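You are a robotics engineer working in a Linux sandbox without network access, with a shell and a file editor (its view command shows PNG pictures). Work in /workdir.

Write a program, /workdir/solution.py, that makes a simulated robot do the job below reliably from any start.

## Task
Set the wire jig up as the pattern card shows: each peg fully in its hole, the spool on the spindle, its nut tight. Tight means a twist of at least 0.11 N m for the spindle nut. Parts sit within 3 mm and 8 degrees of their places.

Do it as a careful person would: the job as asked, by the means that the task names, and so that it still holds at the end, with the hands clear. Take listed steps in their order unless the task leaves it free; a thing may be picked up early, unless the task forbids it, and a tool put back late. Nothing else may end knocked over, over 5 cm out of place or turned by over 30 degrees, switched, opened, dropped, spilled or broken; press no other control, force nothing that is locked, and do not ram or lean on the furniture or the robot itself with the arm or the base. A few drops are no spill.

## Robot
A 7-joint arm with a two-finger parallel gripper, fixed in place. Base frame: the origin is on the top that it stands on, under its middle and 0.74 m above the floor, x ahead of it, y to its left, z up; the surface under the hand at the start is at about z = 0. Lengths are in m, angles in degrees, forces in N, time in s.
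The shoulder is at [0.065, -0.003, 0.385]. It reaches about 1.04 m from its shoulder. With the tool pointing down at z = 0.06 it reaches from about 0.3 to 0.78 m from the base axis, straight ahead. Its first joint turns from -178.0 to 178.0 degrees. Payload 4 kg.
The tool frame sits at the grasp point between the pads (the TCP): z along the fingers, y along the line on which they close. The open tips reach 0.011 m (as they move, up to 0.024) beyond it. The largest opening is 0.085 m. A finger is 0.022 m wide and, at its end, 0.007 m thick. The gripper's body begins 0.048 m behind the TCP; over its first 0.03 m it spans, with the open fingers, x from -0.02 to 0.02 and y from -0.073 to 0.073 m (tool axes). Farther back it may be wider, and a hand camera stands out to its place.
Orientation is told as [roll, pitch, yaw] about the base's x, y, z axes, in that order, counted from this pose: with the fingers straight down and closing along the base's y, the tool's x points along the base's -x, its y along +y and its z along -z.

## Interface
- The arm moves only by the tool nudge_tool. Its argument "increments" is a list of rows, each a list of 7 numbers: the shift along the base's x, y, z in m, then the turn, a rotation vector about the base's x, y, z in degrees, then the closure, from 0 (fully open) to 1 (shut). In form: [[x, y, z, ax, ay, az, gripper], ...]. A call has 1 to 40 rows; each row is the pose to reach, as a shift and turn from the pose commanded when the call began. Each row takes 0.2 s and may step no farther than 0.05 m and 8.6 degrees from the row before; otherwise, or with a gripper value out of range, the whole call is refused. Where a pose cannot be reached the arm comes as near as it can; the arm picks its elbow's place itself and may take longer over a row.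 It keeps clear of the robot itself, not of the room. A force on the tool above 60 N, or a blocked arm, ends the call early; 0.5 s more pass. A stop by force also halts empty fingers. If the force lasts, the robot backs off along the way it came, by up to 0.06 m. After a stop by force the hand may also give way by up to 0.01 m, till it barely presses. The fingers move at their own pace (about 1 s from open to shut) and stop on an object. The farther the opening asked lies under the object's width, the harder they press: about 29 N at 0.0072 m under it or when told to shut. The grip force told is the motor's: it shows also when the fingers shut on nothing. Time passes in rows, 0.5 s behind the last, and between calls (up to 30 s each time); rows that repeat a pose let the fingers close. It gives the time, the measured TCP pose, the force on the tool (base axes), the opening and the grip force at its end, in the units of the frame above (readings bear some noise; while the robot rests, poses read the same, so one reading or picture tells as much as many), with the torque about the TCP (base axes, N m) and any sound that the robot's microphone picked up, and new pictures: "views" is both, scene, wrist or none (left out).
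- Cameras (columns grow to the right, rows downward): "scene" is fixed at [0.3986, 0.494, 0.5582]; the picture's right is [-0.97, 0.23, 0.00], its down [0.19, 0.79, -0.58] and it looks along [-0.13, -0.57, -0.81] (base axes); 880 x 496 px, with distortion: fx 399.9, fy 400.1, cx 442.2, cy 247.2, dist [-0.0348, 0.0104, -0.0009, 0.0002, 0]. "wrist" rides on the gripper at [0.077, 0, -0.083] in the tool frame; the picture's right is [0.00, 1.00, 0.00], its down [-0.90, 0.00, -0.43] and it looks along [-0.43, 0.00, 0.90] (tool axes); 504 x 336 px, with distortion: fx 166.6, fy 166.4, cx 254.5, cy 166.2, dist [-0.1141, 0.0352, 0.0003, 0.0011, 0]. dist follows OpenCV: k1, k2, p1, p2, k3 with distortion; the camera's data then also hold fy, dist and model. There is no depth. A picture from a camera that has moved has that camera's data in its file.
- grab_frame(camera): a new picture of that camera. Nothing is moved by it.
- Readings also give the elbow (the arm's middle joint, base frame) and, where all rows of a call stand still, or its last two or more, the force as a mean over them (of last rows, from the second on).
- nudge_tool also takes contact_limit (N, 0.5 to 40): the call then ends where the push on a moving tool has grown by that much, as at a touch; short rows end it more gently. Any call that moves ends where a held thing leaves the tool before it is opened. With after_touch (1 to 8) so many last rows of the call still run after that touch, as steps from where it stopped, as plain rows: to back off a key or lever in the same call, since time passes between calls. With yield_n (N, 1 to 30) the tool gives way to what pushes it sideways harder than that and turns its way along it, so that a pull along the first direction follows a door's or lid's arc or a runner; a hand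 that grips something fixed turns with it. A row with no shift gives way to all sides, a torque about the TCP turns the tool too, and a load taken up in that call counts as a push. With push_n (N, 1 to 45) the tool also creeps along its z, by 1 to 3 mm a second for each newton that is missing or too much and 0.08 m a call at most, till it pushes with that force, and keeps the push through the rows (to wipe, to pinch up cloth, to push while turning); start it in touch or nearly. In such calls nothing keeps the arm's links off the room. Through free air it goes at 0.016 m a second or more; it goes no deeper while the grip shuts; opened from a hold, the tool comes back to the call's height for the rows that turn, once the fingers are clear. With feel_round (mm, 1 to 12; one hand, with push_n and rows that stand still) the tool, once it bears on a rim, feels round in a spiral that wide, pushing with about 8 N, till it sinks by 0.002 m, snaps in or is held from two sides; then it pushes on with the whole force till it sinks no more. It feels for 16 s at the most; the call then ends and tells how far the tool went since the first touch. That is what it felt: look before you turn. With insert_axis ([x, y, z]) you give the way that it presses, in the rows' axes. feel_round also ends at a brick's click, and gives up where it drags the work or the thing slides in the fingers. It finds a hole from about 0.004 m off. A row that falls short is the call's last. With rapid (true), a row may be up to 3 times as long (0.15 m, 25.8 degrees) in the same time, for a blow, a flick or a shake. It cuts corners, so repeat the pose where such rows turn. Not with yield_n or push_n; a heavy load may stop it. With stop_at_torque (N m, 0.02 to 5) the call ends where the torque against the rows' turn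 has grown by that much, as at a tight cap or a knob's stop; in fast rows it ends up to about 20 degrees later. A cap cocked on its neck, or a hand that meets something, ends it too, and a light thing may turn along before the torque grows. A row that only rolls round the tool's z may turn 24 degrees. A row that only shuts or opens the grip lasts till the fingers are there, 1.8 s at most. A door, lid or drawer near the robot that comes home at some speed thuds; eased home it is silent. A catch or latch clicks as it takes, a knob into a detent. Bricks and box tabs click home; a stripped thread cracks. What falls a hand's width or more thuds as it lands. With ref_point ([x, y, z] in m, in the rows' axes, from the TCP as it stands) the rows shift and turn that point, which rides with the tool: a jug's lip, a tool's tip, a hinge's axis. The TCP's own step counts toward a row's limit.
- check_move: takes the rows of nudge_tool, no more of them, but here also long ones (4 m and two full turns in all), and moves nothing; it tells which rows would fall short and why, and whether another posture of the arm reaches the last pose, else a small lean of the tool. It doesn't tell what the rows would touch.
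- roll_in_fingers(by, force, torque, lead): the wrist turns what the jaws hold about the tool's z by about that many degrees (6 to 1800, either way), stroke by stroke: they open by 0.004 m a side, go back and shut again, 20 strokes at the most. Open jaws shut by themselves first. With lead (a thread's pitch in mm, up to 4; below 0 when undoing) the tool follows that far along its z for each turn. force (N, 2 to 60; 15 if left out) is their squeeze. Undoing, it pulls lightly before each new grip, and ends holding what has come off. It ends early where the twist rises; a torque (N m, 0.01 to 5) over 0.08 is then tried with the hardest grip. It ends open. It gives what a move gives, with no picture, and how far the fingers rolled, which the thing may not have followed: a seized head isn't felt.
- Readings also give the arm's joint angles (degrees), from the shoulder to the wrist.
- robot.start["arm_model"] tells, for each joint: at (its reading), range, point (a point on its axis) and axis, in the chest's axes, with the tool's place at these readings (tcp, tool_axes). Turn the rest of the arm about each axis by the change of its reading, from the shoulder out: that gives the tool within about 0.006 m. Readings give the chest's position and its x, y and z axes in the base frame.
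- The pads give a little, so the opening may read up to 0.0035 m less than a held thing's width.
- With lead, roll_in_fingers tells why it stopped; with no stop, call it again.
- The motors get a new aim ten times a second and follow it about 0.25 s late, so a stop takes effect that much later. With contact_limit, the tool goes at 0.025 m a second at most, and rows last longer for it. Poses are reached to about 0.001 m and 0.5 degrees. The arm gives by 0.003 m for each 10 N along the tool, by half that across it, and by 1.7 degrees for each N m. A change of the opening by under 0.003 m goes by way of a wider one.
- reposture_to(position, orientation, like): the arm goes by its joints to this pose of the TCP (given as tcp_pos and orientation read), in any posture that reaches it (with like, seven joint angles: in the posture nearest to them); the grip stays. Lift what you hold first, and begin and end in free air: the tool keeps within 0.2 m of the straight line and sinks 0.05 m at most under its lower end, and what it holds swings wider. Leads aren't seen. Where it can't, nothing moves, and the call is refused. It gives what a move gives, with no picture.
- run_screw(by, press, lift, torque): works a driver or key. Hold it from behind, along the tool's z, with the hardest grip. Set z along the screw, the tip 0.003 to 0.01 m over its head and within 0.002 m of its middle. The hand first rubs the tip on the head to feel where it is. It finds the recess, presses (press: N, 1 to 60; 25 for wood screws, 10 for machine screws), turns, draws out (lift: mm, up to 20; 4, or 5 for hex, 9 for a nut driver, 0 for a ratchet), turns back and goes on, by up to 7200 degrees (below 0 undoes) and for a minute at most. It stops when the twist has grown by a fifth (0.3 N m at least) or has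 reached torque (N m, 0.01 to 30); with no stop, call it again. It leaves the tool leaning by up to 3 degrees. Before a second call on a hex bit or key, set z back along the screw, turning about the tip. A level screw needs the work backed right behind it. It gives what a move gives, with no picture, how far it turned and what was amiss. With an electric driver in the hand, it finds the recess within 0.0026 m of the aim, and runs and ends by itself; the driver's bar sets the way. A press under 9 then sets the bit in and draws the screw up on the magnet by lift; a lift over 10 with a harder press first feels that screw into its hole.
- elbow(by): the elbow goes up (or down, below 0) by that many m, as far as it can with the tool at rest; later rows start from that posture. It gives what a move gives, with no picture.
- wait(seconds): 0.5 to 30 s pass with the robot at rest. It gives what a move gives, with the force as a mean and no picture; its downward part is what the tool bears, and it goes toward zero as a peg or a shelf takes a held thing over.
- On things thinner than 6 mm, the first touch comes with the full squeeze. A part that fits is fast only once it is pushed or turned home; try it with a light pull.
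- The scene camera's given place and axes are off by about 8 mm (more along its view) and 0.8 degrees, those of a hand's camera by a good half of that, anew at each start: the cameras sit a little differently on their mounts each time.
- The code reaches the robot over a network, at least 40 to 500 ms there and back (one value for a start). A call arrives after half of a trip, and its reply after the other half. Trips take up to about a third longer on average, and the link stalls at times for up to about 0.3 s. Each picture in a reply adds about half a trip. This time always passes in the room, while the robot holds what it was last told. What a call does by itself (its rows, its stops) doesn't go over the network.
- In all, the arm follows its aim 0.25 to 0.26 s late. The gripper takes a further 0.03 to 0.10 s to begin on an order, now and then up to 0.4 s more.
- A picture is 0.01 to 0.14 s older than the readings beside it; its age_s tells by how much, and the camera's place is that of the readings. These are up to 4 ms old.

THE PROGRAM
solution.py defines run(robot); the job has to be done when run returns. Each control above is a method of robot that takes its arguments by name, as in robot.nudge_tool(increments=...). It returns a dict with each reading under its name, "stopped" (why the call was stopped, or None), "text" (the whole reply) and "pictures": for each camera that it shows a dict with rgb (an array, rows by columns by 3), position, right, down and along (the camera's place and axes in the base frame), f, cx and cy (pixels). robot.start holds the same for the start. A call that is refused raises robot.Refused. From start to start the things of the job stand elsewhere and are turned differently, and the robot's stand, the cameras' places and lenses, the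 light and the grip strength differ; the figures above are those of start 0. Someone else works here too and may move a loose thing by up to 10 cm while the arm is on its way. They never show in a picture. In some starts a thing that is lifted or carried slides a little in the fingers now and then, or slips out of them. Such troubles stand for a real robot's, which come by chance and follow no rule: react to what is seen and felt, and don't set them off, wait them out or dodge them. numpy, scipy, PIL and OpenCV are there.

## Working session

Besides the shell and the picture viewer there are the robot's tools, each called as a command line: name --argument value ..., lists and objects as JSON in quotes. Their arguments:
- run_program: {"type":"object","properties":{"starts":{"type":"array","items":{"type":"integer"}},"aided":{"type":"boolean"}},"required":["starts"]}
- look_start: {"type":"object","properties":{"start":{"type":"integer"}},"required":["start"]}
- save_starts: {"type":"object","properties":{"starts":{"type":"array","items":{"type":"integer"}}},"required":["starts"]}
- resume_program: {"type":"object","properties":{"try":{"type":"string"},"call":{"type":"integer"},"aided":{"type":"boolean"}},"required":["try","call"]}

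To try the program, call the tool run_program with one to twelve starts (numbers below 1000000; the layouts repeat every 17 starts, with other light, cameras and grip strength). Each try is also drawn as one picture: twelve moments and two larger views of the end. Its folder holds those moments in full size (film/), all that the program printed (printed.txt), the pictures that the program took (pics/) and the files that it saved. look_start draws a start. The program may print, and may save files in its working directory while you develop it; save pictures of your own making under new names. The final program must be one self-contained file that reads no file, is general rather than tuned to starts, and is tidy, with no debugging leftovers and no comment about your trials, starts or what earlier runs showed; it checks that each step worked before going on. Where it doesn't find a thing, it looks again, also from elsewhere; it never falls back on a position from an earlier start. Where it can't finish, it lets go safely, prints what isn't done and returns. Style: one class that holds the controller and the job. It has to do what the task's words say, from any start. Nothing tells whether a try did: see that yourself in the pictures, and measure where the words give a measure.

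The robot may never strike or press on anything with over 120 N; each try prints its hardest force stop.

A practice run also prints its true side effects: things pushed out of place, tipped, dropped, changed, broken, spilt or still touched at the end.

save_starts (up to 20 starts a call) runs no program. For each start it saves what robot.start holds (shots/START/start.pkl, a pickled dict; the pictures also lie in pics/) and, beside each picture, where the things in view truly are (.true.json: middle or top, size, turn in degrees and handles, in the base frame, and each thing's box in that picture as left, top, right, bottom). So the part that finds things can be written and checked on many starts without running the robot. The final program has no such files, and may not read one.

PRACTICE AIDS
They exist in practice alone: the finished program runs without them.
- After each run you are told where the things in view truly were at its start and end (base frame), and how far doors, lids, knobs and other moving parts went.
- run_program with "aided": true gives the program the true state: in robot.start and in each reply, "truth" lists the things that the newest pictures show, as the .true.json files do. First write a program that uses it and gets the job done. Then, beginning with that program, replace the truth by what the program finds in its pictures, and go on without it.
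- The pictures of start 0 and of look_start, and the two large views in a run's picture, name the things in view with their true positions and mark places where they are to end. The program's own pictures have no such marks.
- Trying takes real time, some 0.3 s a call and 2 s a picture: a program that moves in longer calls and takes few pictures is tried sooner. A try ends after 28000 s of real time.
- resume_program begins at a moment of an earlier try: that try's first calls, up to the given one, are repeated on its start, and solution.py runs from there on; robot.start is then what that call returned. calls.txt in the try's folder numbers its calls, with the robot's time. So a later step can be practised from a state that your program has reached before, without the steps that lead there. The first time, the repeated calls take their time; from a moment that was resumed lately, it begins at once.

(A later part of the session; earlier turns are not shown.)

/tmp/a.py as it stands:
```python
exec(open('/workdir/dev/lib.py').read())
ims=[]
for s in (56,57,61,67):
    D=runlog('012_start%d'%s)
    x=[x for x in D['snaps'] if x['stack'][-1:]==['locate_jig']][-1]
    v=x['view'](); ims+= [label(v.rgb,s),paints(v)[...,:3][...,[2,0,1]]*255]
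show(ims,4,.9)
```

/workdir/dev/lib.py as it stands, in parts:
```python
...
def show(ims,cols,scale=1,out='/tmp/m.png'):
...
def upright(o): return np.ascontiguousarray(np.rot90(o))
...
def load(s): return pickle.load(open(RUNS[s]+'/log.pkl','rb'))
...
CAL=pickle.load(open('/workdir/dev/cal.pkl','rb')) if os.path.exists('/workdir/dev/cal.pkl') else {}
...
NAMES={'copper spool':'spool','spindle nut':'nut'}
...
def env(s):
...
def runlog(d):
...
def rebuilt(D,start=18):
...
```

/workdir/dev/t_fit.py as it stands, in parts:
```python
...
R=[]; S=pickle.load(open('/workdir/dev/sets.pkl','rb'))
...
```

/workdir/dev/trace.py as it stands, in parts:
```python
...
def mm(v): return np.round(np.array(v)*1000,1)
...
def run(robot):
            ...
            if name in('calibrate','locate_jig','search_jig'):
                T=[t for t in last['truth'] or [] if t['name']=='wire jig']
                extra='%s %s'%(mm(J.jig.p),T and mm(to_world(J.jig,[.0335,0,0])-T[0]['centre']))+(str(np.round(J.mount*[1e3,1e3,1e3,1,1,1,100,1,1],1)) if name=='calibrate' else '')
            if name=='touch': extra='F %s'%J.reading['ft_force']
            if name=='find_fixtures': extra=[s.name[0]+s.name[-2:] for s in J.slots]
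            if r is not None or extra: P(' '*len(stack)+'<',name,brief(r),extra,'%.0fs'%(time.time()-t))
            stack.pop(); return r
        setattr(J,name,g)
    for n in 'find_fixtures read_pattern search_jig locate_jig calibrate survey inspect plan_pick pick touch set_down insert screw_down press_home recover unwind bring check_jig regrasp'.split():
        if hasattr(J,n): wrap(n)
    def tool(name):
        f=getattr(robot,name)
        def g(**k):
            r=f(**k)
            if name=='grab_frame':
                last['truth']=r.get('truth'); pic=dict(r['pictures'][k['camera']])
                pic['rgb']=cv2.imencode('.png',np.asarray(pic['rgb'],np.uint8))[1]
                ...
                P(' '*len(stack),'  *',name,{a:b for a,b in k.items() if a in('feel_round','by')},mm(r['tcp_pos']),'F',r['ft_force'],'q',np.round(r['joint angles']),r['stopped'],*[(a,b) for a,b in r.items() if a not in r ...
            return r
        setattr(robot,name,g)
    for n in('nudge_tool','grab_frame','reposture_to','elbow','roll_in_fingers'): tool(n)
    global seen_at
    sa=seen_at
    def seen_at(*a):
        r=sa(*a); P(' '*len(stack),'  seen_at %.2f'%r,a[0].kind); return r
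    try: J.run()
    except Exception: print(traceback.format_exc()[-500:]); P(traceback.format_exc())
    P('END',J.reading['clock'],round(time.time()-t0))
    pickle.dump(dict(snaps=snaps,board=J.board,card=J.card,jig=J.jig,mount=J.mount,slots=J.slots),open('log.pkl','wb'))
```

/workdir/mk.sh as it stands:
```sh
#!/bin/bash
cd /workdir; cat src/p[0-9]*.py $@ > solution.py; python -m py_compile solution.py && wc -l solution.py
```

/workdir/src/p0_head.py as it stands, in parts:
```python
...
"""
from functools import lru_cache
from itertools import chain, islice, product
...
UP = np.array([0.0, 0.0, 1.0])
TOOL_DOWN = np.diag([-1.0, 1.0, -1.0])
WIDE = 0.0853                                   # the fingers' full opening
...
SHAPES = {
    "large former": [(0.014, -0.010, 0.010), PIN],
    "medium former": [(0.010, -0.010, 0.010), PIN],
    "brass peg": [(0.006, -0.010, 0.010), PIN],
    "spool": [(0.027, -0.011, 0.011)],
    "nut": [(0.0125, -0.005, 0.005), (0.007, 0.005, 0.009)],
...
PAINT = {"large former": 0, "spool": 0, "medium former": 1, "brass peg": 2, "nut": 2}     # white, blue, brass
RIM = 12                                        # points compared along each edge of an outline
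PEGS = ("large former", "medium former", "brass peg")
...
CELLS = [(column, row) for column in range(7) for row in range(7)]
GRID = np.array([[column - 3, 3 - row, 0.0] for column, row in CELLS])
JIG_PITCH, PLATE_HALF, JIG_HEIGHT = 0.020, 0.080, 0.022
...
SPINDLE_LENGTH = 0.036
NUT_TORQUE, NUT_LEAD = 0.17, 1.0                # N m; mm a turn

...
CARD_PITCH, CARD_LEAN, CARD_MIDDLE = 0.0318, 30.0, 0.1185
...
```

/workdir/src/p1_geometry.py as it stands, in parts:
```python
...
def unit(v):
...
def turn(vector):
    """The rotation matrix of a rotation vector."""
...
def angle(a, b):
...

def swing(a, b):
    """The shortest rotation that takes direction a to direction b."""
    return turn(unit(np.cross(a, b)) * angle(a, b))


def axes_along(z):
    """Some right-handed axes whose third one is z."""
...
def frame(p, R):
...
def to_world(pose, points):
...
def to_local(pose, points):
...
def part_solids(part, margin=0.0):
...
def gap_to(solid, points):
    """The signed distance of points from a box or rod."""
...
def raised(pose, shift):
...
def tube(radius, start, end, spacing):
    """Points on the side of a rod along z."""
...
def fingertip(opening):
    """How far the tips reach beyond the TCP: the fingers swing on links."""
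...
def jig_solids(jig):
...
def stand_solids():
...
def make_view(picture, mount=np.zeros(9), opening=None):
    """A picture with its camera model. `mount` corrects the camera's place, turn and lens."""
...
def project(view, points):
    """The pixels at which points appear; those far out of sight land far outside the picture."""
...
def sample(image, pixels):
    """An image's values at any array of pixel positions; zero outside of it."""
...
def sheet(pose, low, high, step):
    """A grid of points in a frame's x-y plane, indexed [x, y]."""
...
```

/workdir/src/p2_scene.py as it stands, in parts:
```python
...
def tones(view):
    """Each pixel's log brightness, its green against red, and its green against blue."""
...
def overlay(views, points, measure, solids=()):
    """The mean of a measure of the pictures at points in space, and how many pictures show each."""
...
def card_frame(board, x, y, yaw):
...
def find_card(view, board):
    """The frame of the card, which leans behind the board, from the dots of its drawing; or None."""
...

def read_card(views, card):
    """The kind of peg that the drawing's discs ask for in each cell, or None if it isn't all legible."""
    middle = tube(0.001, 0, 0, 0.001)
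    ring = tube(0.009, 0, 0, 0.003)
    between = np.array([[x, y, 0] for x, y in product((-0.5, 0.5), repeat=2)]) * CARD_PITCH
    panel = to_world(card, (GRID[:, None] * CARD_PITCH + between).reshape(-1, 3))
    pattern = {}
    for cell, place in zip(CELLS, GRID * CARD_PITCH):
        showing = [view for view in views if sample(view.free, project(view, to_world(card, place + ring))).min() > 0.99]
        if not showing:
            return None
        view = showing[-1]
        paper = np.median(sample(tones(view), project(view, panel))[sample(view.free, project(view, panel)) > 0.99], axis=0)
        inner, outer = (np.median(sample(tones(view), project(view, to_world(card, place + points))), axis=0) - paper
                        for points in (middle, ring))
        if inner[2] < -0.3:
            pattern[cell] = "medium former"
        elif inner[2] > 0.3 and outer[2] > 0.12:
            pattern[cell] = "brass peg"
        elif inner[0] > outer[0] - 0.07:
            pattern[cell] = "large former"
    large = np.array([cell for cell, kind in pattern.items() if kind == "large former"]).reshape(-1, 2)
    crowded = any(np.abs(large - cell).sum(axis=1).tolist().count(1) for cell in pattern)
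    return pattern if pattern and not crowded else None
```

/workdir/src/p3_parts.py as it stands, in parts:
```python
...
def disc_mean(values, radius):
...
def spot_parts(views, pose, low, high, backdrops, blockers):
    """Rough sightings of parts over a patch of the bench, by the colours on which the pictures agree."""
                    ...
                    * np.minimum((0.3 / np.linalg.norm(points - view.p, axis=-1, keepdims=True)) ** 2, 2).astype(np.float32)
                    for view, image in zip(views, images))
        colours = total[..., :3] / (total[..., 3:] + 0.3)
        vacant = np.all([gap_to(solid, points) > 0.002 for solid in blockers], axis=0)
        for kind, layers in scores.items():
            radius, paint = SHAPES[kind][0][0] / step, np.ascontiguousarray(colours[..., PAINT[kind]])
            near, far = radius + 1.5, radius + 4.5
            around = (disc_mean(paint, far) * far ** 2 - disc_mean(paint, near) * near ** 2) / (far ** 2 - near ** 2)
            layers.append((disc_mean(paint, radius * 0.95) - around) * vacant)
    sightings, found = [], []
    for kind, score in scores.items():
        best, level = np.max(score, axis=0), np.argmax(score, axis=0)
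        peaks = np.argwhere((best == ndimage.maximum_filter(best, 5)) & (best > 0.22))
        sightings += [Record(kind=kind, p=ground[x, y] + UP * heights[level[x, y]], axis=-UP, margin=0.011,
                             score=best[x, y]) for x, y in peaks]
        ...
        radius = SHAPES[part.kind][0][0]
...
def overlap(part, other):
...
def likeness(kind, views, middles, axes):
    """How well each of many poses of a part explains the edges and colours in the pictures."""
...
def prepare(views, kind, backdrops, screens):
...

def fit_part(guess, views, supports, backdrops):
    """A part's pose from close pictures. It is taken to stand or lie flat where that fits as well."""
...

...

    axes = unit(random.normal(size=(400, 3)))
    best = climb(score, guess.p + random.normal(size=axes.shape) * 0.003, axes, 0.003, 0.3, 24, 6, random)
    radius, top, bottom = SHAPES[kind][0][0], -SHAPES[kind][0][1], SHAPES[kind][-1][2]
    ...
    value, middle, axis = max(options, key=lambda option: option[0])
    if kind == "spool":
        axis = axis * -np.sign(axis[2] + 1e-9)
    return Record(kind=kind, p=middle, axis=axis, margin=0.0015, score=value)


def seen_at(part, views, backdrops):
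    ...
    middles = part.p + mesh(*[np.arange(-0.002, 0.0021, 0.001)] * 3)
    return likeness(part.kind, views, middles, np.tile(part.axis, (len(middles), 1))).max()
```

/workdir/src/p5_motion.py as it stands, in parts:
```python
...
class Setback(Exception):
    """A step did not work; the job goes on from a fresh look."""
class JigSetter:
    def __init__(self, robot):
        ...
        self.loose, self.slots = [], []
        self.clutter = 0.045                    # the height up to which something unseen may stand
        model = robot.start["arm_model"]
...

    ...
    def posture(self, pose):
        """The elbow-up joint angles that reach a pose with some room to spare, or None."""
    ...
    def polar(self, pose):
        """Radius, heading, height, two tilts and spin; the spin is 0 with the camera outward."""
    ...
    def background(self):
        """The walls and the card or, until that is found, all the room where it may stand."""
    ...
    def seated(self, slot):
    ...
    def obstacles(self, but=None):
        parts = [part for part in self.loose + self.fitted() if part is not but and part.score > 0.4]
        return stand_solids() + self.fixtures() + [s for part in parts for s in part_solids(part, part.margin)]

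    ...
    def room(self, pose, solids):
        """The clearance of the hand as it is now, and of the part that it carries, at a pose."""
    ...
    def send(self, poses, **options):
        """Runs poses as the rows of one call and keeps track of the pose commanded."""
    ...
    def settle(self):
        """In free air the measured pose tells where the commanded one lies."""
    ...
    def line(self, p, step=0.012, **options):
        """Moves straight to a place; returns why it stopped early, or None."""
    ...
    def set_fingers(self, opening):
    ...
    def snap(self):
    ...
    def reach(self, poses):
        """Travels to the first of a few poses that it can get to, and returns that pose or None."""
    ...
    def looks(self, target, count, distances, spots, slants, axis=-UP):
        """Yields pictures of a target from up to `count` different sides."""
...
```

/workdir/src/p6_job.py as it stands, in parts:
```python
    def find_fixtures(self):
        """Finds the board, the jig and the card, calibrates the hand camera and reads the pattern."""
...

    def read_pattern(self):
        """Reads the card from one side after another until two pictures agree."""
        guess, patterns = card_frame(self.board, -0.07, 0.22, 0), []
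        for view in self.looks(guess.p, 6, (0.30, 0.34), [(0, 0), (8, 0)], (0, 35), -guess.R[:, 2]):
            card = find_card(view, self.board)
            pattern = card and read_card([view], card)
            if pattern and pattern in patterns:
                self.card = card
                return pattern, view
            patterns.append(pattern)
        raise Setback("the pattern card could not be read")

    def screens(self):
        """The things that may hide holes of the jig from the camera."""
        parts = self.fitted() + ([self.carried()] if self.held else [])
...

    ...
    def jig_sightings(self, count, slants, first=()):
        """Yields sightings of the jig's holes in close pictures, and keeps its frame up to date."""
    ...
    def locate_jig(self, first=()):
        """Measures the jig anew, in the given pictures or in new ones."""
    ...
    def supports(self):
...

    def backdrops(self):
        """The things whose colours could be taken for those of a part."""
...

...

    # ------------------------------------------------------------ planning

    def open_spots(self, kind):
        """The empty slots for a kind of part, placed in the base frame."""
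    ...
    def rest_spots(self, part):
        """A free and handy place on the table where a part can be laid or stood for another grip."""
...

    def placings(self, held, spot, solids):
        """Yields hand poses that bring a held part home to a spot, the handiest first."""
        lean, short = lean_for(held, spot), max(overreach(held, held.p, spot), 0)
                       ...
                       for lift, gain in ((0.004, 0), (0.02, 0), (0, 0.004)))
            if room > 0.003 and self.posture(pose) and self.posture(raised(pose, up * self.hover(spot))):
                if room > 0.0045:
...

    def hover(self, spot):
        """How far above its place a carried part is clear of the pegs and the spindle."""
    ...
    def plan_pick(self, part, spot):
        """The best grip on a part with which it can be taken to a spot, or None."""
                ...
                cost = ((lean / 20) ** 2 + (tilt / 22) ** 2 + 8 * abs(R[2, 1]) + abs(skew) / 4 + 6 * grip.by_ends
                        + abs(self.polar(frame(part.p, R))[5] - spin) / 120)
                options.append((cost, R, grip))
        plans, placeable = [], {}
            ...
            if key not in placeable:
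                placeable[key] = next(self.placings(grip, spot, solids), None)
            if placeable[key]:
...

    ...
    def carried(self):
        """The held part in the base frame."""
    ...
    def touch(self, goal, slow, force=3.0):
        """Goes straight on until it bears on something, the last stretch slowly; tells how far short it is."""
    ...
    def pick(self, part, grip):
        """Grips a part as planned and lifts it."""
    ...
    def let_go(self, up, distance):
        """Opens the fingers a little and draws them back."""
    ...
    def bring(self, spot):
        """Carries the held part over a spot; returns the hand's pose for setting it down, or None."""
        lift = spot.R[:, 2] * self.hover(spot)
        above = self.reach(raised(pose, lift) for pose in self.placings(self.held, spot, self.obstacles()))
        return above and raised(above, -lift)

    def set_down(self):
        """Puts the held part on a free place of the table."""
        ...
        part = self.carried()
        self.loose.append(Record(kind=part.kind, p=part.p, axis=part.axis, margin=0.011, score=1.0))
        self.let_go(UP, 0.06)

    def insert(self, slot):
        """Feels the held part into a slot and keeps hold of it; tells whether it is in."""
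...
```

View /tmp/m.png

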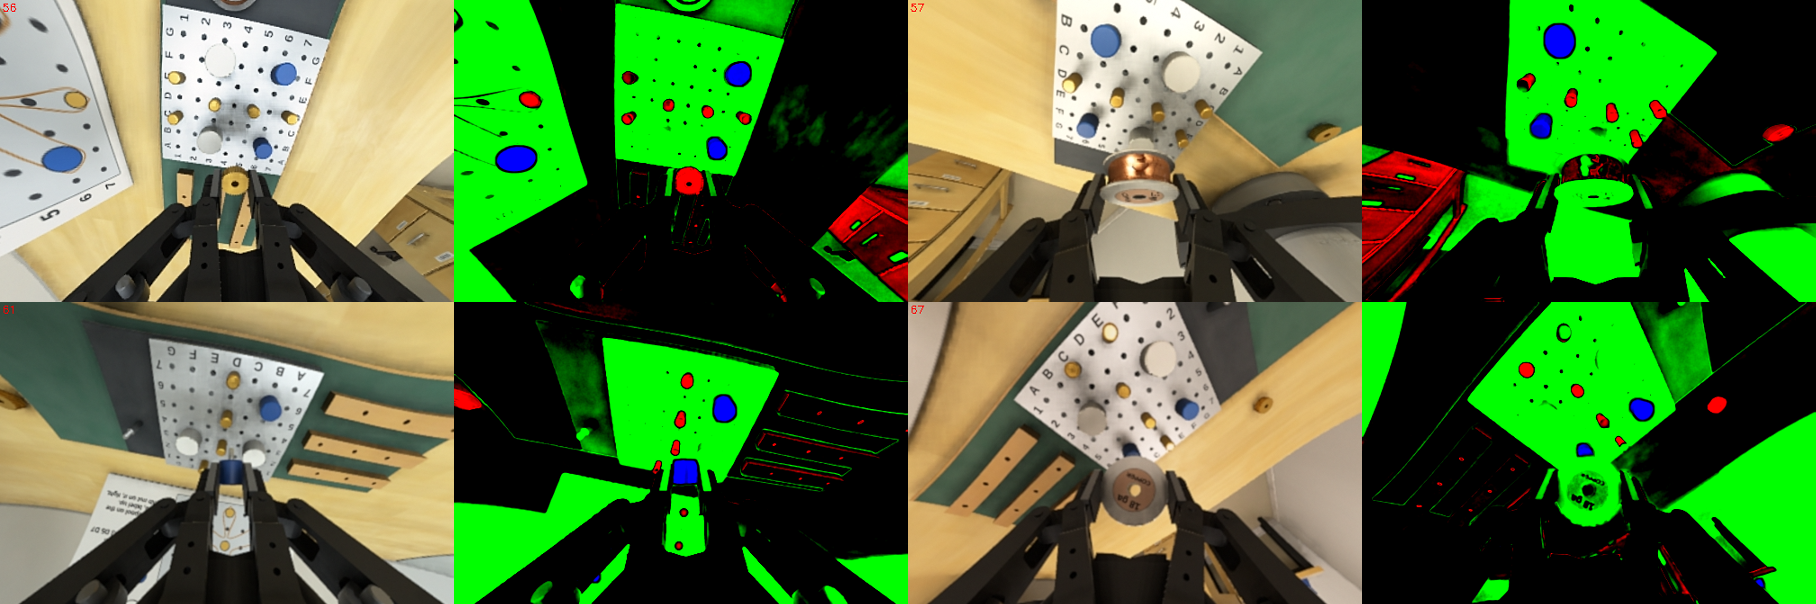

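```bash
cd /workdir; cat > dev/t_surv.py <<'E'
exec(open('/workdir/dev/lib.py').read())
import itertools
def surveys(D):
    for k,g in itertools.groupby(D['snaps'],key=lambda x:x['stack'][:1]):
        if k==['survey']: yield list(g)
if __name__=='__main__':
  for d in sys.argv[1:]:
    D=runlog(d); J=rebuilt(D)
    for g in surveys(D):
        g=g[:10]
        J.jig=g[0]['jig']
        for s,f in zip(J.slots,g[0]['filled']): s.filled=f
        V=[x['view']() for x in g]
        L=spot_parts(V,J.board,(-0.47,-0.30),(0.47,0.24),J.backdrops(),J.supports())
        T=[t for x in g for t in x['truth'] if NAMES.get(t['name'],t['name']) in SHAPES]
        good=[p for p in L if any(NAMES.get(t['name'],t['name'])==p.kind and np.linalg.norm((p.p-t['centre'])[:2])<.016 for t in T)]
        bad=[p for p in L if not any(p is q for q in good)]
        print(d,'want',len(J.slots)-sum(g[0]['filled']),'good',len(good),' '.join('%s%.2f'%(p.kind[0],p.score) for p in good),'| bad',len(bad),[(p.kind[0],round(float(p.score),2),to_local(J.board,p.p).round(2).tolist()) for p in bad[:4]])
        if len(bad)>5:
            pts=sheet(raised(J.board,UP*.01),(-0.5,-0.36),(0.5,0.3),.001)
            top=np.dstack([overlay(V,pts,lambda v:v.rgb[...,c].copy())[0] for c in range(3)])
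            top=np.ascontiguousarray(np.clip(top,0,255).astype(np.uint8))
            for p in bad: q=(to_local(J.board,p.p)[:2]+[.5,.36])*1000; cv2.circle(top,(int(q[1]),int(q[0])),10,(255,0,0),1)
            show([upright(top)],1)
E
python dev/t_surv.py 011_start51 012_start5{6,7,8} 012_start6{0,1,2,4,5,7}
```

```text
011_start51 want 11 good 11 l0.82 s0.81 m0.81 m0.80 l0.80 b0.75 b0.57 b0.54 b0.53 b0.50 n0.45 | bad 0 []
012_start56 want 11 good 11 s0.84 n0.82 l0.81 m0.78 m0.78 l0.77 b0.76 b0.74 b0.71 b0.63 b0.56 | bad 0 []
012_start56 want 2 good 2 s0.76 n0.75 | bad 0 []
012_start56 want 1 good 1 n0.65 | bad 0 []
012_start57 want 11 good 11 n0.83 l0.82 s0.82 m0.78 l0.76 b0.74 b0.71 m0.70 b0.60 b0.49 b0.44 | bad 20 [('b', 0.36, [-0.26, -0.07, 0.03]), ('b', 0.35, [-0.19, -0.02, 0.03]), ('b', 0.34, [-0.23, -0.03, 0.04]), ('b', 0.34, [-0.12, -0.01, 0.02])]
012_start57 want 3 good 3 n0.81 s0.81 l0.80 | bad 0 []
012_start58 want 11 good 11 m0.88 l0.86 l0.82 m0.81 s0.72 b0.71 b0.56 b0.55 b0.54 n0.53 b0.45 | bad 0 []
012_start60 want 11 good 11 n0.82 l0.81 m0.78 s0.76 m0.75 b0.74 b0.72 b0.68 l0.66 b0.64 b0.56 | bad 0 []
012_start60 want 3 good 3 n0.82 l0.78 s0.74 | bad 0 []
012_start61 want 11 good 11 l0.87 s0.81 m0.81 m0.79 l0.77 n0.77 b0.76 b0.73 b0.67 b0.66 b0.51 | bad 0 []
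012_start61 want 3 good 3 m0.84 s0.79 n0.74 | bad 0 []
012_start62 want 11 good 11 s0.80 m0.74 l0.70 m0.70 b0.70 b0.69 l0.68 n0.66 b0.62 b0.59 b0.55 | bad 0 []
012_start64 want 11 good 11 m0.85 l0.82 b0.77 s0.77 m0.74 b0.74 b0.69 l0.66 n0.66 b0.55 b0.52 | bad 0 []
012_start65 want 11 good 11 l0.82 l0.82 s0.79 m0.79 m0.78 n0.76 b0.76 b0.75 b0.73 b0.66 b0.51 | bad 0 []
012_start65 want 3 good 3 s0.80 l0.69 n0.64 | bad 0 []
012_start65 want 3 good 3 n0.78 s0.72 l0.72 | bad 0 []
012_start67 want 11 good 11 n0.84 l0.80 m0.80 m0.78 l0.76 b0.75 s0.68 b0.68 b0.55 b0.52 b0.43 | bad 0 []
012_start67 want 3 good 3 n0.80 l0.76 s0.67 | bad 0 []
```

View /tmp/m.png

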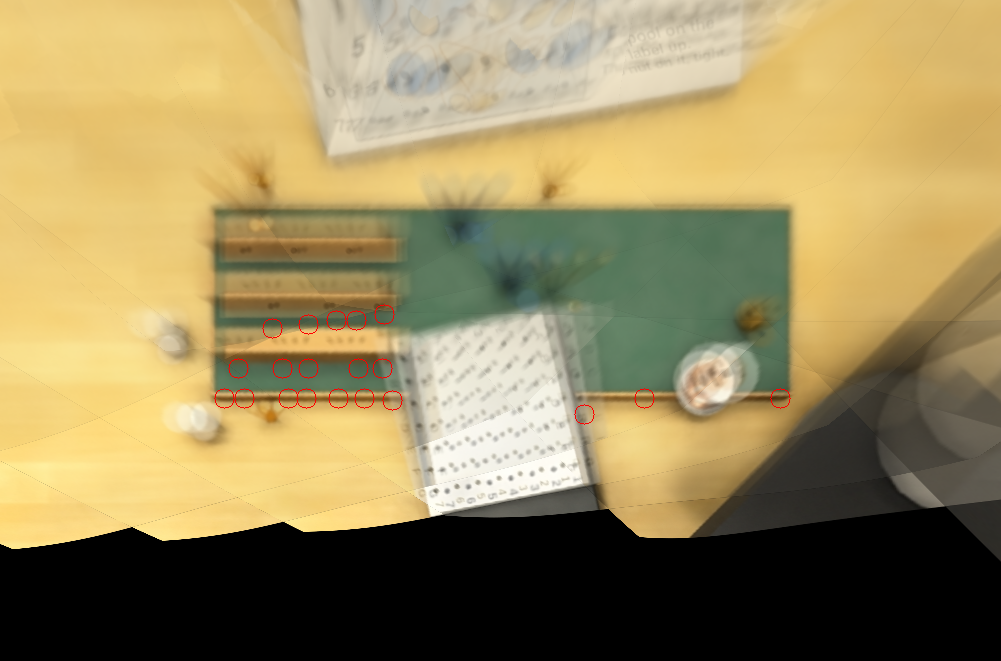

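```bash
cd /workdir; cat dev/t_plan.py; cat dev/t_spot.py; python - <<'E'
import pickle,numpy as np
P=pickle.load(open('/workdir/dev/parts.pkl','rb')); print(list(P), P[18].keys())
E
```

```text
exec(open('/workdir/dev/lib.py').read())
A=pickle.load(open('/workdir/dev/parts.pkl','rb'))
PAT={(1,2):PEGS[0],(5,2):PEGS[0],(1,5):PEGS[1],(5,5):PEGS[1],(2,0):PEGS[2],(4,0):PEGS[2],(3,2):PEGS[2],(3,4):PEGS[2],(3,6):PEGS[2]}
for s in [int(a) for a in sys.argv[1:]]:
    J=JigSetter(Record(start=A[s]['start'])); c=CAL[s]; J.board,J.card,J.jig=c['board'],c['card'],c['jig']; J.loose=A[s]['parts']; J.slots=make_slots(PAT)
    J.aim=J.from_polar([.5,0,.2,0,0,0]); out=[]
    for part in J.loose:
        t0=time.time()
        for sl in J.slots: sl.filled=sl.kind in PEGS or (sl.kind=='spool' and part.kind=='nut')
        sl=[x for x in J.slots if x.kind==part.kind][0]; sl.filled=False
        for spot in J.open_spots(part.kind)+J.rest_spots(part)[:1 if part.kind in PEGS else 2]:
            pose=J.plan_pick(part,spot)
            if pose: break
        tilt=angle(part.axis,-UP)
        if not pose: out.append('\n   NONE %s %.0f %s'%(part.kind,tilt,to_local(J.board,part.p))); continue
        g=pose; pose=g.pose; h=g.p; ax=g.axis; tip=fingertip(g.width)
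        if tilt>12 or abs(pitch_of(ax))>31 or not spot.name:
          out.append('\n   %s t%.0f -> %s pitch %.0f tilt %.0f roll %.0f c(%.0f,%.0f) short %.1f room %.1f %.1fs'%(part.kind,tilt,('slot' if spot.name else 'lie' if spot.lying else 'stand')+(' ENDS' if g.by_ends else '')+' skew%.0f'%angle(pose.R@ax,part.axis),pitch_of(ax),angle(pose.R[:,2],-UP),90-angle(pose.R[:,1],UP),h[0]*1e3,(h[2]-tip)*1e3,1e3*overreach(g,h,spot),1e3*fits(pose,g.opening,J.obstacles(but=part)),time.time()-t0))
        else: out.append('%s%.0f(%.0f,%.0f)'%(part.kind[0],pitch_of(ax),h[0]*1e3,(h[2]-tip)*1e3))
    print(s,s%17,*sorted(out,key=lambda o:o[0]=='\n'))
exec(open('/workdir/dev/lib.py').read())
for s in [int(a) for a in sys.argv[1:]] or RUNS:
    D=load(s); m=CAL[s]['mount']; b,back,sup=env(s)
    V=views(D,'high',m)+views(D,'survey',m)
    t0=time.time(); F=spot_parts(V,b,(-.47,-.3),(.47,.24),back,sup); T=true_parts(D); txt=[]
    for f in F:
        d=[np.linalg.norm((t['c']-f.p)[:2]) if t['kind']==f.kind else 9 for t in T]; k=np.argmin(d)
        if d[k]<.012: T[k]['hit']=1; txt.append('%s%.2f/%d'%(f.kind[0],f.score,d[k]*1000))
        else: txt.append('FALSE-%s%.2f%s'%(f.kind[0],f.score,to_local(b,f.p)))
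    print(s,round(time.time()-t0),' '.join(txt),'MISS',[(t['kind'],to_local(b,t['c'])) for t in T if 'hit' not in t])
[18, 20, 34, 36, 37, 38, 39, 40, 41, 42, 43, 44, 45, 46, 47, 48, 49, 50] dict_keys(['start', 'parts'])
```

```bash
cd /workdir; cp -r src /tmp/src_v1; python - <<'E'
def sub(path, pairs):
    s=open(path).read()
    for a,b in pairs:
        assert s.count(a)==1,(path,a,s.count(a))
        s=s.replace(a,b)
    open(path,'w').write(s)
def cut(path,a,b,new):
    s=open(path).read(); i=s.index(a); j=s.index(b,i) if b else len(s); open(path,'w').write(s[:i]+new+s[j:])

sub('src/p1_geometry.py',[('''def swing(a, b):
    """The shortest rotation that takes direction a to direction b."""
    return turn(unit(np.cross(a, b)) * angle(a, b))


''','')])
sub('src/p3_parts.py',[
('layers.append((disc_mean(paint, radius * 0.95) - around) * vacant)','layers.append((disc_mean(paint, radius * 0.95) - 1.4 * around) * vacant)'),
('def fit_part(guess, views, supports, backdrops):','def fit_part(guess, views, supports, backdrops, spread=0.003):'),
('random.normal(size=axes.shape) * 0.003, axes','random.normal(size=axes.shape) * spread, axes'),
('''    if kind == "spool":
        axis = axis * -np.sign(axis[2] + 1e-9)
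''','''    if kind == "spool" and label_side(middle, axis, views) > 0:
        axis = -axis
'''),
('''def fit_part(''','''def label_side(middle, axis, views):
    """Above zero if the spool's pink label is on the face that the axis points to, else below."""
    radius, _, half = SHAPES["spool"][0]
    vote = 0.0
    for view in views:
        facing = axis @ unit(view.p - middle)
        face = frame(middle + axis * half * np.sign(facing), axes_along(axis))
        rings = [project(view, to_world(face, tube(share * radius, 0, 0, 0.002))) for share in (0.45, 0.82)]
        label, rim = (np.median(sample(tones(view)[..., 1], ring)) for ring in rings)
        vote += facing * abs(facing) * (rim - label - 0.1) * sample(view.free, np.vstack(rings)).mean() ** 4
    return vote


def fit_part('''),
('''    return likeness(part.kind, views, middles, np.tile(part.axis, (len(middles), 1))).max()
''','''    return likeness(part.kind, views, middles, np.tile(part.axis, (len(middles), 1))).max()


def slide_of(part, view, ways):
    """How far a held part has plainly slid in the fingers along one of the given directions."""
    view = Record(**{**vars(view), "free": np.ones_like(view.free)})
    prepare([view], part.kind, [], [])
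    shifts = np.vstack([np.arange(-0.0015, 0.012, 0.0005)[:, None] * way for way in ways])
    scores = likeness(part.kind, [view], part.p + shifts, np.tile(part.axis, (len(shifts), 1)))
    plain = scores.max() > scores[np.linalg.norm(shifts, axis=1) < 0.0016].max() + 0.16
    return shifts[scores.argmax()] * plain
''')])
sub('src/p5_motion.py',[('''        self.clutter = 0.045 ''','''        self.setbacks = self.searches = 0       # since a part was last fitted
        self.random = np.random.default_rng(0)
        self.clutter = 0.045 ''')])

P='src/p6_job.py'
cut(P,'    def read_pattern','    def screens','''    def read_pattern(self):
        """Reads the card from one side after another until two pictures agree."""
        patterns = []
        for slant in (30, 40, 50, 55):
            guess = self.card or card_frame(self.board, -0.06, 0.22, 0)
            for view in self.looks(guess.p, 3, (0.28, 0.32, 0.36), [(13, 0)], (0, slant), -guess.R[:, 2]):
                card = find_card(view, self.board)
                self.card, pattern = card or self.card, card and read_card(view, card)
                if pattern and pattern in patterns:
                    return pattern, view
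                patterns.append(pattern)
        raise Setback("the pattern card could not be read")

''')
cut('src/p2_scene.py','def read_card',None,'''def read_card(view, card):
    """The kind of peg that the drawing's discs ask for in each cell, or None if it isn't all legible."""
    def pixels(places, offsets):
        return project(view, to_world(card, places[:, None] + offsets))

    places = GRID * CARD_PITCH
    rings, middles = (pixels(places, tube(radius, 0, 0, 0.003)) for radius in (0.009, 0.001))
    if sample(view.free, rings).min() < 0.99:
        return None
    panel = np.median(sample(tones(view), pixels(places, np.array([[0.5, 0.5, 0]]) * CARD_PITCH)), axis=0)
    pattern = {}
    for cell, inner, outer in zip(CELLS, *(np.median(sample(tones(view), at), axis=1) - panel for at in (middles, rings))):
        if inner[2] < -0.3:
            pattern[cell] = "medium former"
        elif inner[2] > 0.3 and outer[2] > 0.12:
            pattern[cell] = "brass peg"
        elif inner[0] > outer[0] - 0.07:
            pattern[cell] = "large former"
    large = np.array([cell for cell, kind in pattern.items() if kind == "large former"]).reshape(-1, 2)
    crowded = any(np.any(np.abs(large - cell).sum(axis=1) == 1) for cell in pattern)
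    return pattern if pattern and not crowded else None


''')
cut(P,'    def backdrops','    # ------------------------------------------------------------ planning','''    def backdrops(self, with_jig=True):
        """The things whose colours could be taken for those of a part."""
        fitted = [solid for part in self.fitted() for solid in part_solids(part)]
        return self.background() + jig_solids(self.jig)[:2 * with_jig] + stand_solids()[:2] + fitted

    def missing(self):
        return [slot.kind for slot in self.slots if not slot.filled]

    def survey(self, wide=False):
        """Looks the bench over for loose parts: round the board or, from higher up, all of it."""
        self.set_fingers(WIDE)
        low, high = ((-0.62, -0.33), (0.66, 0.36)) if wide else ((-0.47, -0.30), (0.47, 0.24))
        rows, distances = ((-0.24, -0.07, 0.10), (0.29, 0.33, 0.37)) if wide else ((-0.14, 0.09), (0.24, 0.28, 0.33))
        columns = np.linspace(-0.45, 0.45, 6) if wide else np.linspace(-0.30, 0.30, 5)
        views = []
        for y in rows:
            for x in columns * -np.sign(to_local(self.board, self.aim.p)[0] + 1e-9):
                views += self.looks(to_world(self.board, [x, y, 0.04]), 1, distances, [(11, 0), (0, 0)], (0, 35))
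        found = spot_parts(views, self.board, low, high, self.backdrops(), self.supports()) if views else []
        self.loose = [part for kind in SHAPES
                      for part in [part for part in found if part.kind == kind][:self.missing().count(kind) + 2]]
        self.clutter = 0.030

    def survey_jig(self):
        """Looks for parts that have landed on the jig: coloured ones show on it, a white one covers holes."""
        sightings = list(self.jig_sightings(3, (10, 35)))
        if len(sightings) < 2:
            return
        views, open_holes = [view for view, _, _ in sightings], np.vstack([places for _, places, _ in sightings])
        guesses = spot_parts(views, raised(self.jig, -0.012 * UP), (-0.085, -0.085), (0.15, 0.085),
                             self.backdrops(with_jig=False), self.supports())
        guesses += [Record(kind="large former", p=to_world(self.jig, hole + 0.014 * UP)) for hole in GRID * JIG_PITCH
                    if np.linalg.norm(open_holes - hole, axis=1).min() > 0.001]
        for guess in guesses:
            if guess.kind in self.missing() and not any(overlap(guess, part) for part in self.fitted()):
                part = fit_part(guess, views, self.supports(), self.backdrops(), spread=0.006)
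                if part.score > 0.45 and not any(overlap(part, other) for other in self.fitted() + self.loose):
                    self.loose.append(part)

    def inspect(self, rough):
        """Measures a part and its neighbours from close by; returns the part, or None if it is not there."""
        self.set_fingers(WIDE)
        spots = [(22, 0), (18, 30), (18, -30), (-8, 28), (-8, -28), (0, 0)]
        views = list(self.looks(rough.p, 3, (0.125, 0.145, 0.17, 0.2), spots, (15, 48)))
        self.loose = [part for part in self.loose if part is not rough]
        if len(views) < 2:
            return None
        patch, measured = frame(rough.p * [1, 1, 0], np.eye(3)), []
        guesses = spot_parts(views, patch, (-0.08, -0.08), (0.08, 0.08), self.backdrops(), self.supports())
        guesses = [guess for guess in guesses if np.linalg.norm(guess.p - rough.p) < 0.055]
        for guess in guesses + [rough] * all(guess.kind != rough.kind for guess in guesses):
            part = fit_part(guess, views, self.supports(), self.backdrops())
            if part.score > 0.5 and not any(overlap(part, other) for other in measured + self.fitted()):
                measured.append(part)
        self.loose = measured + [old for old in self.loose if not any(
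            PAINT[old.kind] == PAINT[part.kind] and np.linalg.norm(old.p - part.p) < 0.02 for part in measured)]
        same = [part for part in measured if part.kind == rough.kind]
        return min(same, key=lambda part: np.linalg.norm(part.p - rough.p), default=None)

''')
sub(P,[('''    def placings(self, held, spot, solids):
        """Yields hand poses that bring a held part home to a spot, the handiest first."""''','''    def placings(self, held, spot, solids, least):
        """Yields hand poses that bring a held part home to a spot with `least` clearance, the handiest first."""'''),
('if room > 0.003 and self.posture(pose)','if room > least and self.posture(pose)'),
('next(self.placings(grip, spot, solids), None)','next(self.placings(grip, spot, solids, 0.003), None)'),
('self.placings(self.held, spot, self.obstacles()))','self.placings(self.held, spot, self.obstacles(), 0.0015))'),
('''                        + abs(self.polar(frame(part.p, R))[5] - spin) / 120)
''','''                        + abs(self.polar(frame(part.p, R))[5] - spin) / 120 + self.setbacks * self.random.random())
'''),
('''        self.loose.append(Record(kind=part.kind, p=part.p, axis=part.axis, margin=0.011, score=1.0))
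''','''        self.loose.append(Record(**vars(part), margin=0.011, score=1.0))
''')])
cut(P,'    def insert(',None,'''    def line_up(self, slot):
        """Holds the part over a slot, checking by sight where both are; tells whether it got there."""
        for _ in range(3):
            self.open_spots(slot.kind)
            planned = slot.p
            if not self.bring(slot):
                return False
            hand, view = self.aim, self.snap()
            slide = slide_of(self.carried(), view, [hand.R @ self.held.down, -UP]) @ hand.R
            self.held.p = self.held.p + slide * [1, 0, 1]
            self.locate_jig([view])
            self.open_spots(slot.kind)
            if np.linalg.norm(slot.p - planned) < 0.004:
                return bool(self.bring(slot)) if self.aim is not hand or slide.any() else True
        return False

    def insert(self, slot):
        """Feels the held part into a slot and keeps hold of it; tells whether it is in."""
        for spiral in (3, 5, 7):
            if not self.line_up(slot):
                return False
            down, home = -slot.R[:, 2], slot.p - self.aim.R @ self.held.p
            self.line(home - down * (slot.entry + 0.012), contact_limit=3.0)
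            self.settle()
            self.touch(home + down * 0.004, slot.entry + 0.012)
            for feeling in (False, True):
                if feeling:
                    self.send([self.aim] * 3, push_n=8, feel_round=spiral, insert_axis=down.tolist())
                if (home - self.measured().p) @ down < slot.rest + min((slot.entry - slot.rest) / 2, 0.006):
                    return True
            self.line(home - down * self.hover(slot))
            self.settle()
        return False

    def screw_down(self, height):
        """Runs the nut between the fingers down by about a height; tells whether it came tight."""
        self.held, left = None, 360 * (1000 * height + 2) / NUT_LEAD
        for _ in range(8):
            self.reading = self.robot.roll_in_fingers(by=float(min(left, 1800)), lead=NUT_LEAD, torque=NUT_TORQUE)
            left -= self.reading.get("fingers rolled", left)
            if self.reading["stopped"] or left < 30:
                break
        tight = "torque" in (self.reading["stopped"] or "")
        self.aim, self.doubt, self.opening = self.measured(), 1.0, self.reading["gripper_width"]
        self.line(self.aim.p + self.jig.R[:, 2] * 0.04)
        return tight

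    def tighten(self, slot):
        """Screws the nut, which is held on the spindle's tip, home; tells whether it is down and tight."""
        grip, height = self.held, slot.rest
        for _ in range(3):
            tight, height = self.screw_down(height), self.press_home(slot)
            if tight and abs(height) < SEATED:
                return True
            if not -SEATED < height < slot.entry:
                return False
            height, up = max(height, 0), self.jig.R[:, 2]
            self.open_spots(slot.kind)
            self.set_fingers(grip.opening)
            poses = self.placings(grip, slot, self.obstacles(), 0.0015)
            above = self.reach(raised(pose, up * 0.04) for pose in poses)
            if not above or self.touch(above.p + up * (height - 0.04), 0.012) > 0.003:
                return False
        return False

    def press_home(self, slot):
        """Presses on a part in its slot from above; tells how much too high it stands (inf if unknown)."""
        opening, up = {"spool": 0.024, "nut": 0.012}.get(slot.kind, 0.0), self.jig.R[:, 2]
        top = to_world(self.jig, slot.place) + up * (fingertip(opening) - SHAPES[slot.kind][0][1])
        self.set_fingers(opening)
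        spin = self.polar(self.aim)[5]
        poses = [frame(top + up * 0.03, self.jig.R @ turn(yaw * UP) @ TOOL_DOWN) for yaw in range(0, 360, 10)]
        poses.sort(key=lambda pose: abs(self.polar(pose)[5] - spin))
        solids = self.obstacles() + part_solids(self.seated(slot), 0.002)
        if not self.reach(pose for pose in poses
                          if self.posture(pose) and self.room(raised(pose, -up * 0.02), solids) > 0.004):
            return np.inf
        height = self.touch(top - up * 0.005, 0.02, force=6.0) - 0.005
        self.line(top + up * 0.03)
        self.settle()
        return height

    def is_seated(self, slot):
        """Whether a part is felt to be fully home; in doubt the jig is measured again first."""
        if abs(self.press_home(slot)) < SEATED:
            return True
        self.locate_jig()
        return abs(self.press_home(slot)) < SEATED

    def fit(self, part):
        """Takes a measured part to its slot or, where no grip allows that, sets it down in a better way."""
        for spot in self.open_spots(part.kind) + self.rest_spots(part)[:1 if part.kind in PEGS else 2]:
            grip = self.plan_pick(part, spot)
            if grip:
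                break
        else:
            part.score = 0.41
            raise Setback(f"no grip was found on the {part.kind}")
        self.pick(part, grip)
        if not spot.name:
            self.set_down()
            return
        if not self.insert(spot):
            raise Setback(f"{spot.name}: it did not go in")
        if spot.kind == "nut":
            spot.filled = self.tighten(spot)
        else:
            self.let_go(spot.R[:, 2], 0.04)
            spot.filled = self.is_seated(spot)
        if not spot.filled:
            raise Setback(f"{spot.name}: it does not sit as it should")
        self.setbacks = self.searches = 0

    def recover(self):
        """Gets the hand empty and clear of the parts."""
        with suppress(Setback):
            if self.held:
                self.line(self.aim.p + UP * np.clip(0.1 - self.aim.p[2], 0, 0.06))
                self.set_down()
        self.set_fingers(min(self.reading["gripper_width"] + 0.01, WIDE))
        self.line(self.aim.p + UP * np.clip(0.13 - self.aim.p[2], 0, 0.12))

    # ------------------------------------------------------------ the job

    def review(self):
        """Looks the finished jig over, and feels for every part that doesn't show plainly."""
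        self.set_fingers(WIDE)
        self.locate_jig()
        views = list(self.looks(to_world(self.jig, [0.03, 0, 0.02]), 3, (0.17, 0.2, 0.23), [(12, 0)], (10, 35)))
        for slot in self.slots:
            if not views or seen_at(self.seated(slot), views, []) < 0.3:
                slot.filled = self.is_seated(slot)

    def step(self):
        """Does the next piece of the job; tells whether there is more to do."""
        if not self.slots:
            self.find_fixtures()
            self.survey()
        elif not self.missing():
            self.review()
            return bool(self.missing())
        kinds = set(self.missing()) & set(PEGS) or self.missing()[:1]
        candidates = [part for part in self.loose if part.kind in kinds]
        if candidates:
            part = self.inspect(max(candidates, key=lambda part: part.score))
            if part:
                self.fit(part)
        else:
            self.locate_jig()
            self.survey(wide=self.searches % 2 == 1)
            if not any(part.kind in kinds and part.score > 0.4 for part in self.loose):
                self.survey_jig()
            self.searches += 1
        return self.setbacks < 10 and self.searches < 7

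    def run(self):
        for _ in range(90):
            try:
                if not self.step():
                    break
            except (Setback, self.robot.Refused) as setback:
                print(f"Setback: {setback}.")
                self.setbacks += 1
                self.recover()
                if self.setbacks >= 10:
                    break
        self.recover()
        undone = [slot.name for slot in self.slots if not slot.filled] if self.slots else ["everything"]
        print("Not done: " + "; ".join(undone) if undone else "The jig is set up as the card shows.")


def run(robot):
    JigSetter(robot).run()
''')
sub(P,[('        return self.setbacks < 10 and self.searches < 7\n','        return self.searches < 7\n')])
sub('src/p0_head.py',[('from functools','from contextlib import suppress\nfrom functools'),
('NUT_TORQUE, NUT_LEAD','SEATED = 0.0025                                 # a part this near to its height is home\nNUT_TORQUE, NUT_LEAD')])
sub('dev/trace.py',[('check_jig regrasp','review survey_jig tighten is_seated line_up'),
('''    try: J.run()''','''    global slide_of,label_side
    so,ls=slide_of,label_side
    def slide_of(*a):
        r=so(*a)
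        if r.any(): P(' '*len(stack),'  SLIDE',mm(r))
        return r
    def label_side(*a):
        r=ls(*a); P(' '*len(stack),'  label %.2f'%(r*a[1][2])); return r
    if 'inject' in globals(): inject(J,robot,P)
    try: J.run()''')])
E
sed -i 's/read_card(\[v\],c)/read_card(v,c)/' /tmp/a.py; ./mk.sh dev/trace.py; python dev/t_surv.py 012_start5{7,8} 012_start6{2,7} | cut -c1-200
cat > /tmp/b.py <<'E'
exec(open('/workdir/dev/lib.py').read())
import itertools
for d in sorted(glob.glob('/workdir/runs/01[12]*')):
    D=runlog(d.split('/')[-1]); b=D['board']; out=[]
    for x in D['snaps']:
        if 'read_pattern' in x['stack']:
            v=x['view'](); c=find_card(v,b); p=c and read_card(v,c)
            out.append(p and ' '.join(k[0]+'ABCDEFG'[a]+str(r+1) for (a,r),k in p.items())=='lB3 mB6 bC1 bD3 bD5 bD7 bE1 lF3 mF6')
    print(d[-2:],out)
for x in pickle.load(open('/workdir/dev/sets.pkl','rb'))[:1]: print(x.keys())
E
python /tmp/b.py; cat dev/t_fit.py
```

```text
1665 solution.py
012_start57 want 11 good 11 n0.81 l0.78 s0.77 m0.73 b0.70 l0.70 b0.66 m0.63 b0.56 b0.45 b0.41 | bad 17 [('b', 0.33, [-0.26, -0.07, 0.03]), ('b', 0.31, [-0.12, -0.01, 0.02]), ('b', 0.3, [-0.23, -0.03, 
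012_start57 want 3 good 3 n0.80 s0.77 l0.75 | bad 0 []
012_start58 want 11 good 11 m0.87 l0.83 m0.81 l0.77 b0.71 s0.62 b0.53 n0.52 b0.52 b0.47 b0.39 | bad 0 []
012_start62 want 11 good 11 s0.74 m0.73 m0.68 n0.66 b0.65 b0.64 l0.62 l0.58 b0.57 b0.53 b0.50 | bad 0 []
012_start67 want 11 good 11 n0.84 m0.79 m0.78 l0.75 b0.73 l0.71 b0.65 s0.62 b0.52 b0.50 b0.39 | bad 0 []
012_start67 want 3 good 3 n0.76 l0.76 s0.60 | bad 0 []
51 [True, True]
53 [None, True]
54 [None, None, True]
56 [True, True]
57 [None, True, True]
58 [None, True, True]
59 [None, None, True]
60 [None, True]
61 [True, True]
62 [True, True]
64 [True, True]
65 [True, True]
67 [None, True, True]
dict_keys(['s', 't', 'g', 'pics'])
exec(open('/workdir/dev/lib.py').read())
R=[]; S=pickle.load(open('/workdir/dev/sets.pkl','rb'))
k=int(sys.argv[1]); sel=eval('lambda x:'+(sys.argv[2] if len(sys.argv)>2 else 'True'))
S=[x for x in S if sel(x)][k::2]
for x in S:
    s,t,g=x['s'],x['t'],x['g']; b,back,sup=env(s); c=np.array(t['centre'])
    V=[make_view(p,CAL[s]['mount'],w) for p,w in x['pics']]; t1=time.time()
    p=fit_part(g,V,sup,back); e=(centre_of(p)-c)*1000; tilt=angle(p.axis,-UP)
    R.append(dict(s=s,kind=p.kind,e=e,tilt=tilt,tt=t['tilt'],score=p.score,gs=g.score,ims=[draw(v,p) for v in V],t=(0,time.time()-t1),part=p))
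pickle.dump(R,open('/tmp/f%d.pkl'%(k+1),'wb'))
```

```bash
cd /workdir; python - <<'E'
def sub(path, pairs):
    s=open(path).read()
    for a,b in pairs:
        assert s.count(a)==1,(path,a,s.count(a))
        s=s.replace(a,b)
    open(path,'w').write(s)
sub('src/p6_job.py',[('''        for guess in guesses + [rough] * all(guess.kind != rough.kind for guess in guesses):
''','''        at_jig = any(gap_to(solid, rough.p) < 0.03 for solid in jig_solids(self.jig))
        if at_jig and all(guess.kind != rough.kind for guess in guesses):
            guesses.append(rough)
        for guess in guesses:
'''),('part.score = 0.41','part.score = LIKELY'),('and part.score > 0.4 for part in self.loose','and part.score > LIKELY for part in self.loose')])
sub('src/p5_motion.py',[('part.score > 0.4]','part.score >= LIKELY]')])
sub('src/p0_head.py',[('RIM = 12 ','LIKELY = 0.36                                   # the score from which a sighting is taken for a part\nRIM = 12 ')])
E
cat > /tmp/b.py <<'E'
exec(open('/workdir/dev/lib.py').read())
S=pickle.load(open('/workdir/dev/sets.pkl','rb')); out=[]
for x in S:
    if x['g'].kind=='spool':
        s=x['s']; b,back,sup=env(s); V=[make_view(p,CAL[s]['mount'],w) for p,w in x['pics']]
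        p=fit_part(x['g'],V,sup,back); out.append('%d:%.2f/%.0f'%(s,label_side(p.p,p.axis,V),angle(p.axis,-UP)))
print(*out)
for d in sorted(glob.glob('/workdir/runs/01[12]*')):
    D=runlog(d.split('/')[-1])
    if not D['slots']: continue
    J=rebuilt(D); X=[x for x in D['snaps'] if 'insert' in x['stack'] and sum(x['filled'])>=9][-3:]
    V=[x['view']() for x in X]
    print(d[-2:],len(V),' '.join('%s%.2f'%(s.kind[0],seen_at(J.seated(s),V,[])) for s in J.slots[:9]),'| absent',' '.join('%.2f'%seen_at(Record(kind=k,p=to_world(J.jig,[x*.02,y*.02,.01]),axis=-UP),V,[]) for k in PEGS for x,y in((-2,-1),(2,-1),(0,2))))
E
python /tmp/b.py
```

```text
18:-0.12/0 20:-0.20/0 34:-0.14/0 36:-0.23/0 37:-0.17/0 38:-0.12/4 39:-0.18/0 40:-0.15/0 41:-0.18/0 42:-0.20/0 44:-0.22/0 45:-0.19/0 46:-0.15/2 47:-0.15/17 48:-0.23/0 49:-0.15/0 50:-0.10/18
51 2 b0.45 b0.48 l0.12 l0.16 m0.25 m0.44 b0.32 b0.24 b0.33 | absent 0.04 -0.01 0.08 -0.01 0.07 0.05 0.03 0.08 0.07
56 3 b0.39 b0.34 l0.11 l0.06 m0.42 m0.55 b0.31 b0.33 b0.25 | absent 0.02 -0.01 0.09 0.01 -0.03 -0.02 0.05 0.03 -0.02
57 3 b0.37 b0.37 l0.17 l0.20 m0.53 m0.46 b0.36 b0.39 b0.59 | absent 0.13 0.07 0.05 -0.02 -0.02 0.03 -0.00 0.02 0.02
58 3 b0.26 b0.23 l0.11 l0.10 m0.18 m0.28 b0.18 b0.33 b0.31 | absent -0.02 -0.01 0.09 -0.01 -0.04 0.00 0.03 0.02 -0.01
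60 2 l0.10 b0.45 b0.48 m0.41 b0.37 b0.59 l0.29 b0.55 m0.84 | absent 0.08 0.09 0.07 -0.01 -0.00 0.05 0.01 0.03 0.02
61 2 b0.45 b0.32 l0.13 l0.09 m0.00 m0.81 b0.08 b0.60 b0.51 | absent 0.00 0.07 0.11 0.00 -0.06 0.02 0.00 0.04 -0.05
62 2 b0.47 b0.52 l0.14 l0.18 m0.68 m0.82 b0.55 b0.28 b0.41 | absent 0.12 -0.01 0.01 0.00 -0.01 -0.02 0.04 0.07 -0.02
64 2 b0.54 b0.40 l0.14 l0.14 m0.43 m0.81 b0.20 b0.62 b0.54 | absent 0.05 0.03 0.04 -0.01 -0.05 0.01 0.01 -0.01 -0.03
65 3 b0.35 b0.30 l0.12 l0.10 m0.55 m0.84 b0.46 b0.35 b0.50 | absent 0.05 0.04 0.04 -0.00 -0.07 -0.01 0.04 0.07 -0.01
67 3 b0.30 b0.29 l0.10 l0.11 m0.32 m0.40 b0.24 b0.35 b0.23 | absent 0.00 0.00 0.09 0.02 0.03 0.01 0.03 0.04 -0.01
```

```bash
cd /workdir; sed -i 's/(rim - label - 0.1)/(rim - label - 0.08)/' src/p3_parts.py; sed -i 's/{"spool": 0.024, "nut": 0.012}/{"spool": 0.040, "nut": 0.012}/' src/p6_job.py; ./mk.sh dev/trace.py; python -m pyflakes solution.py 2>/dev/null | head
```

```text
1669 solution.py
```

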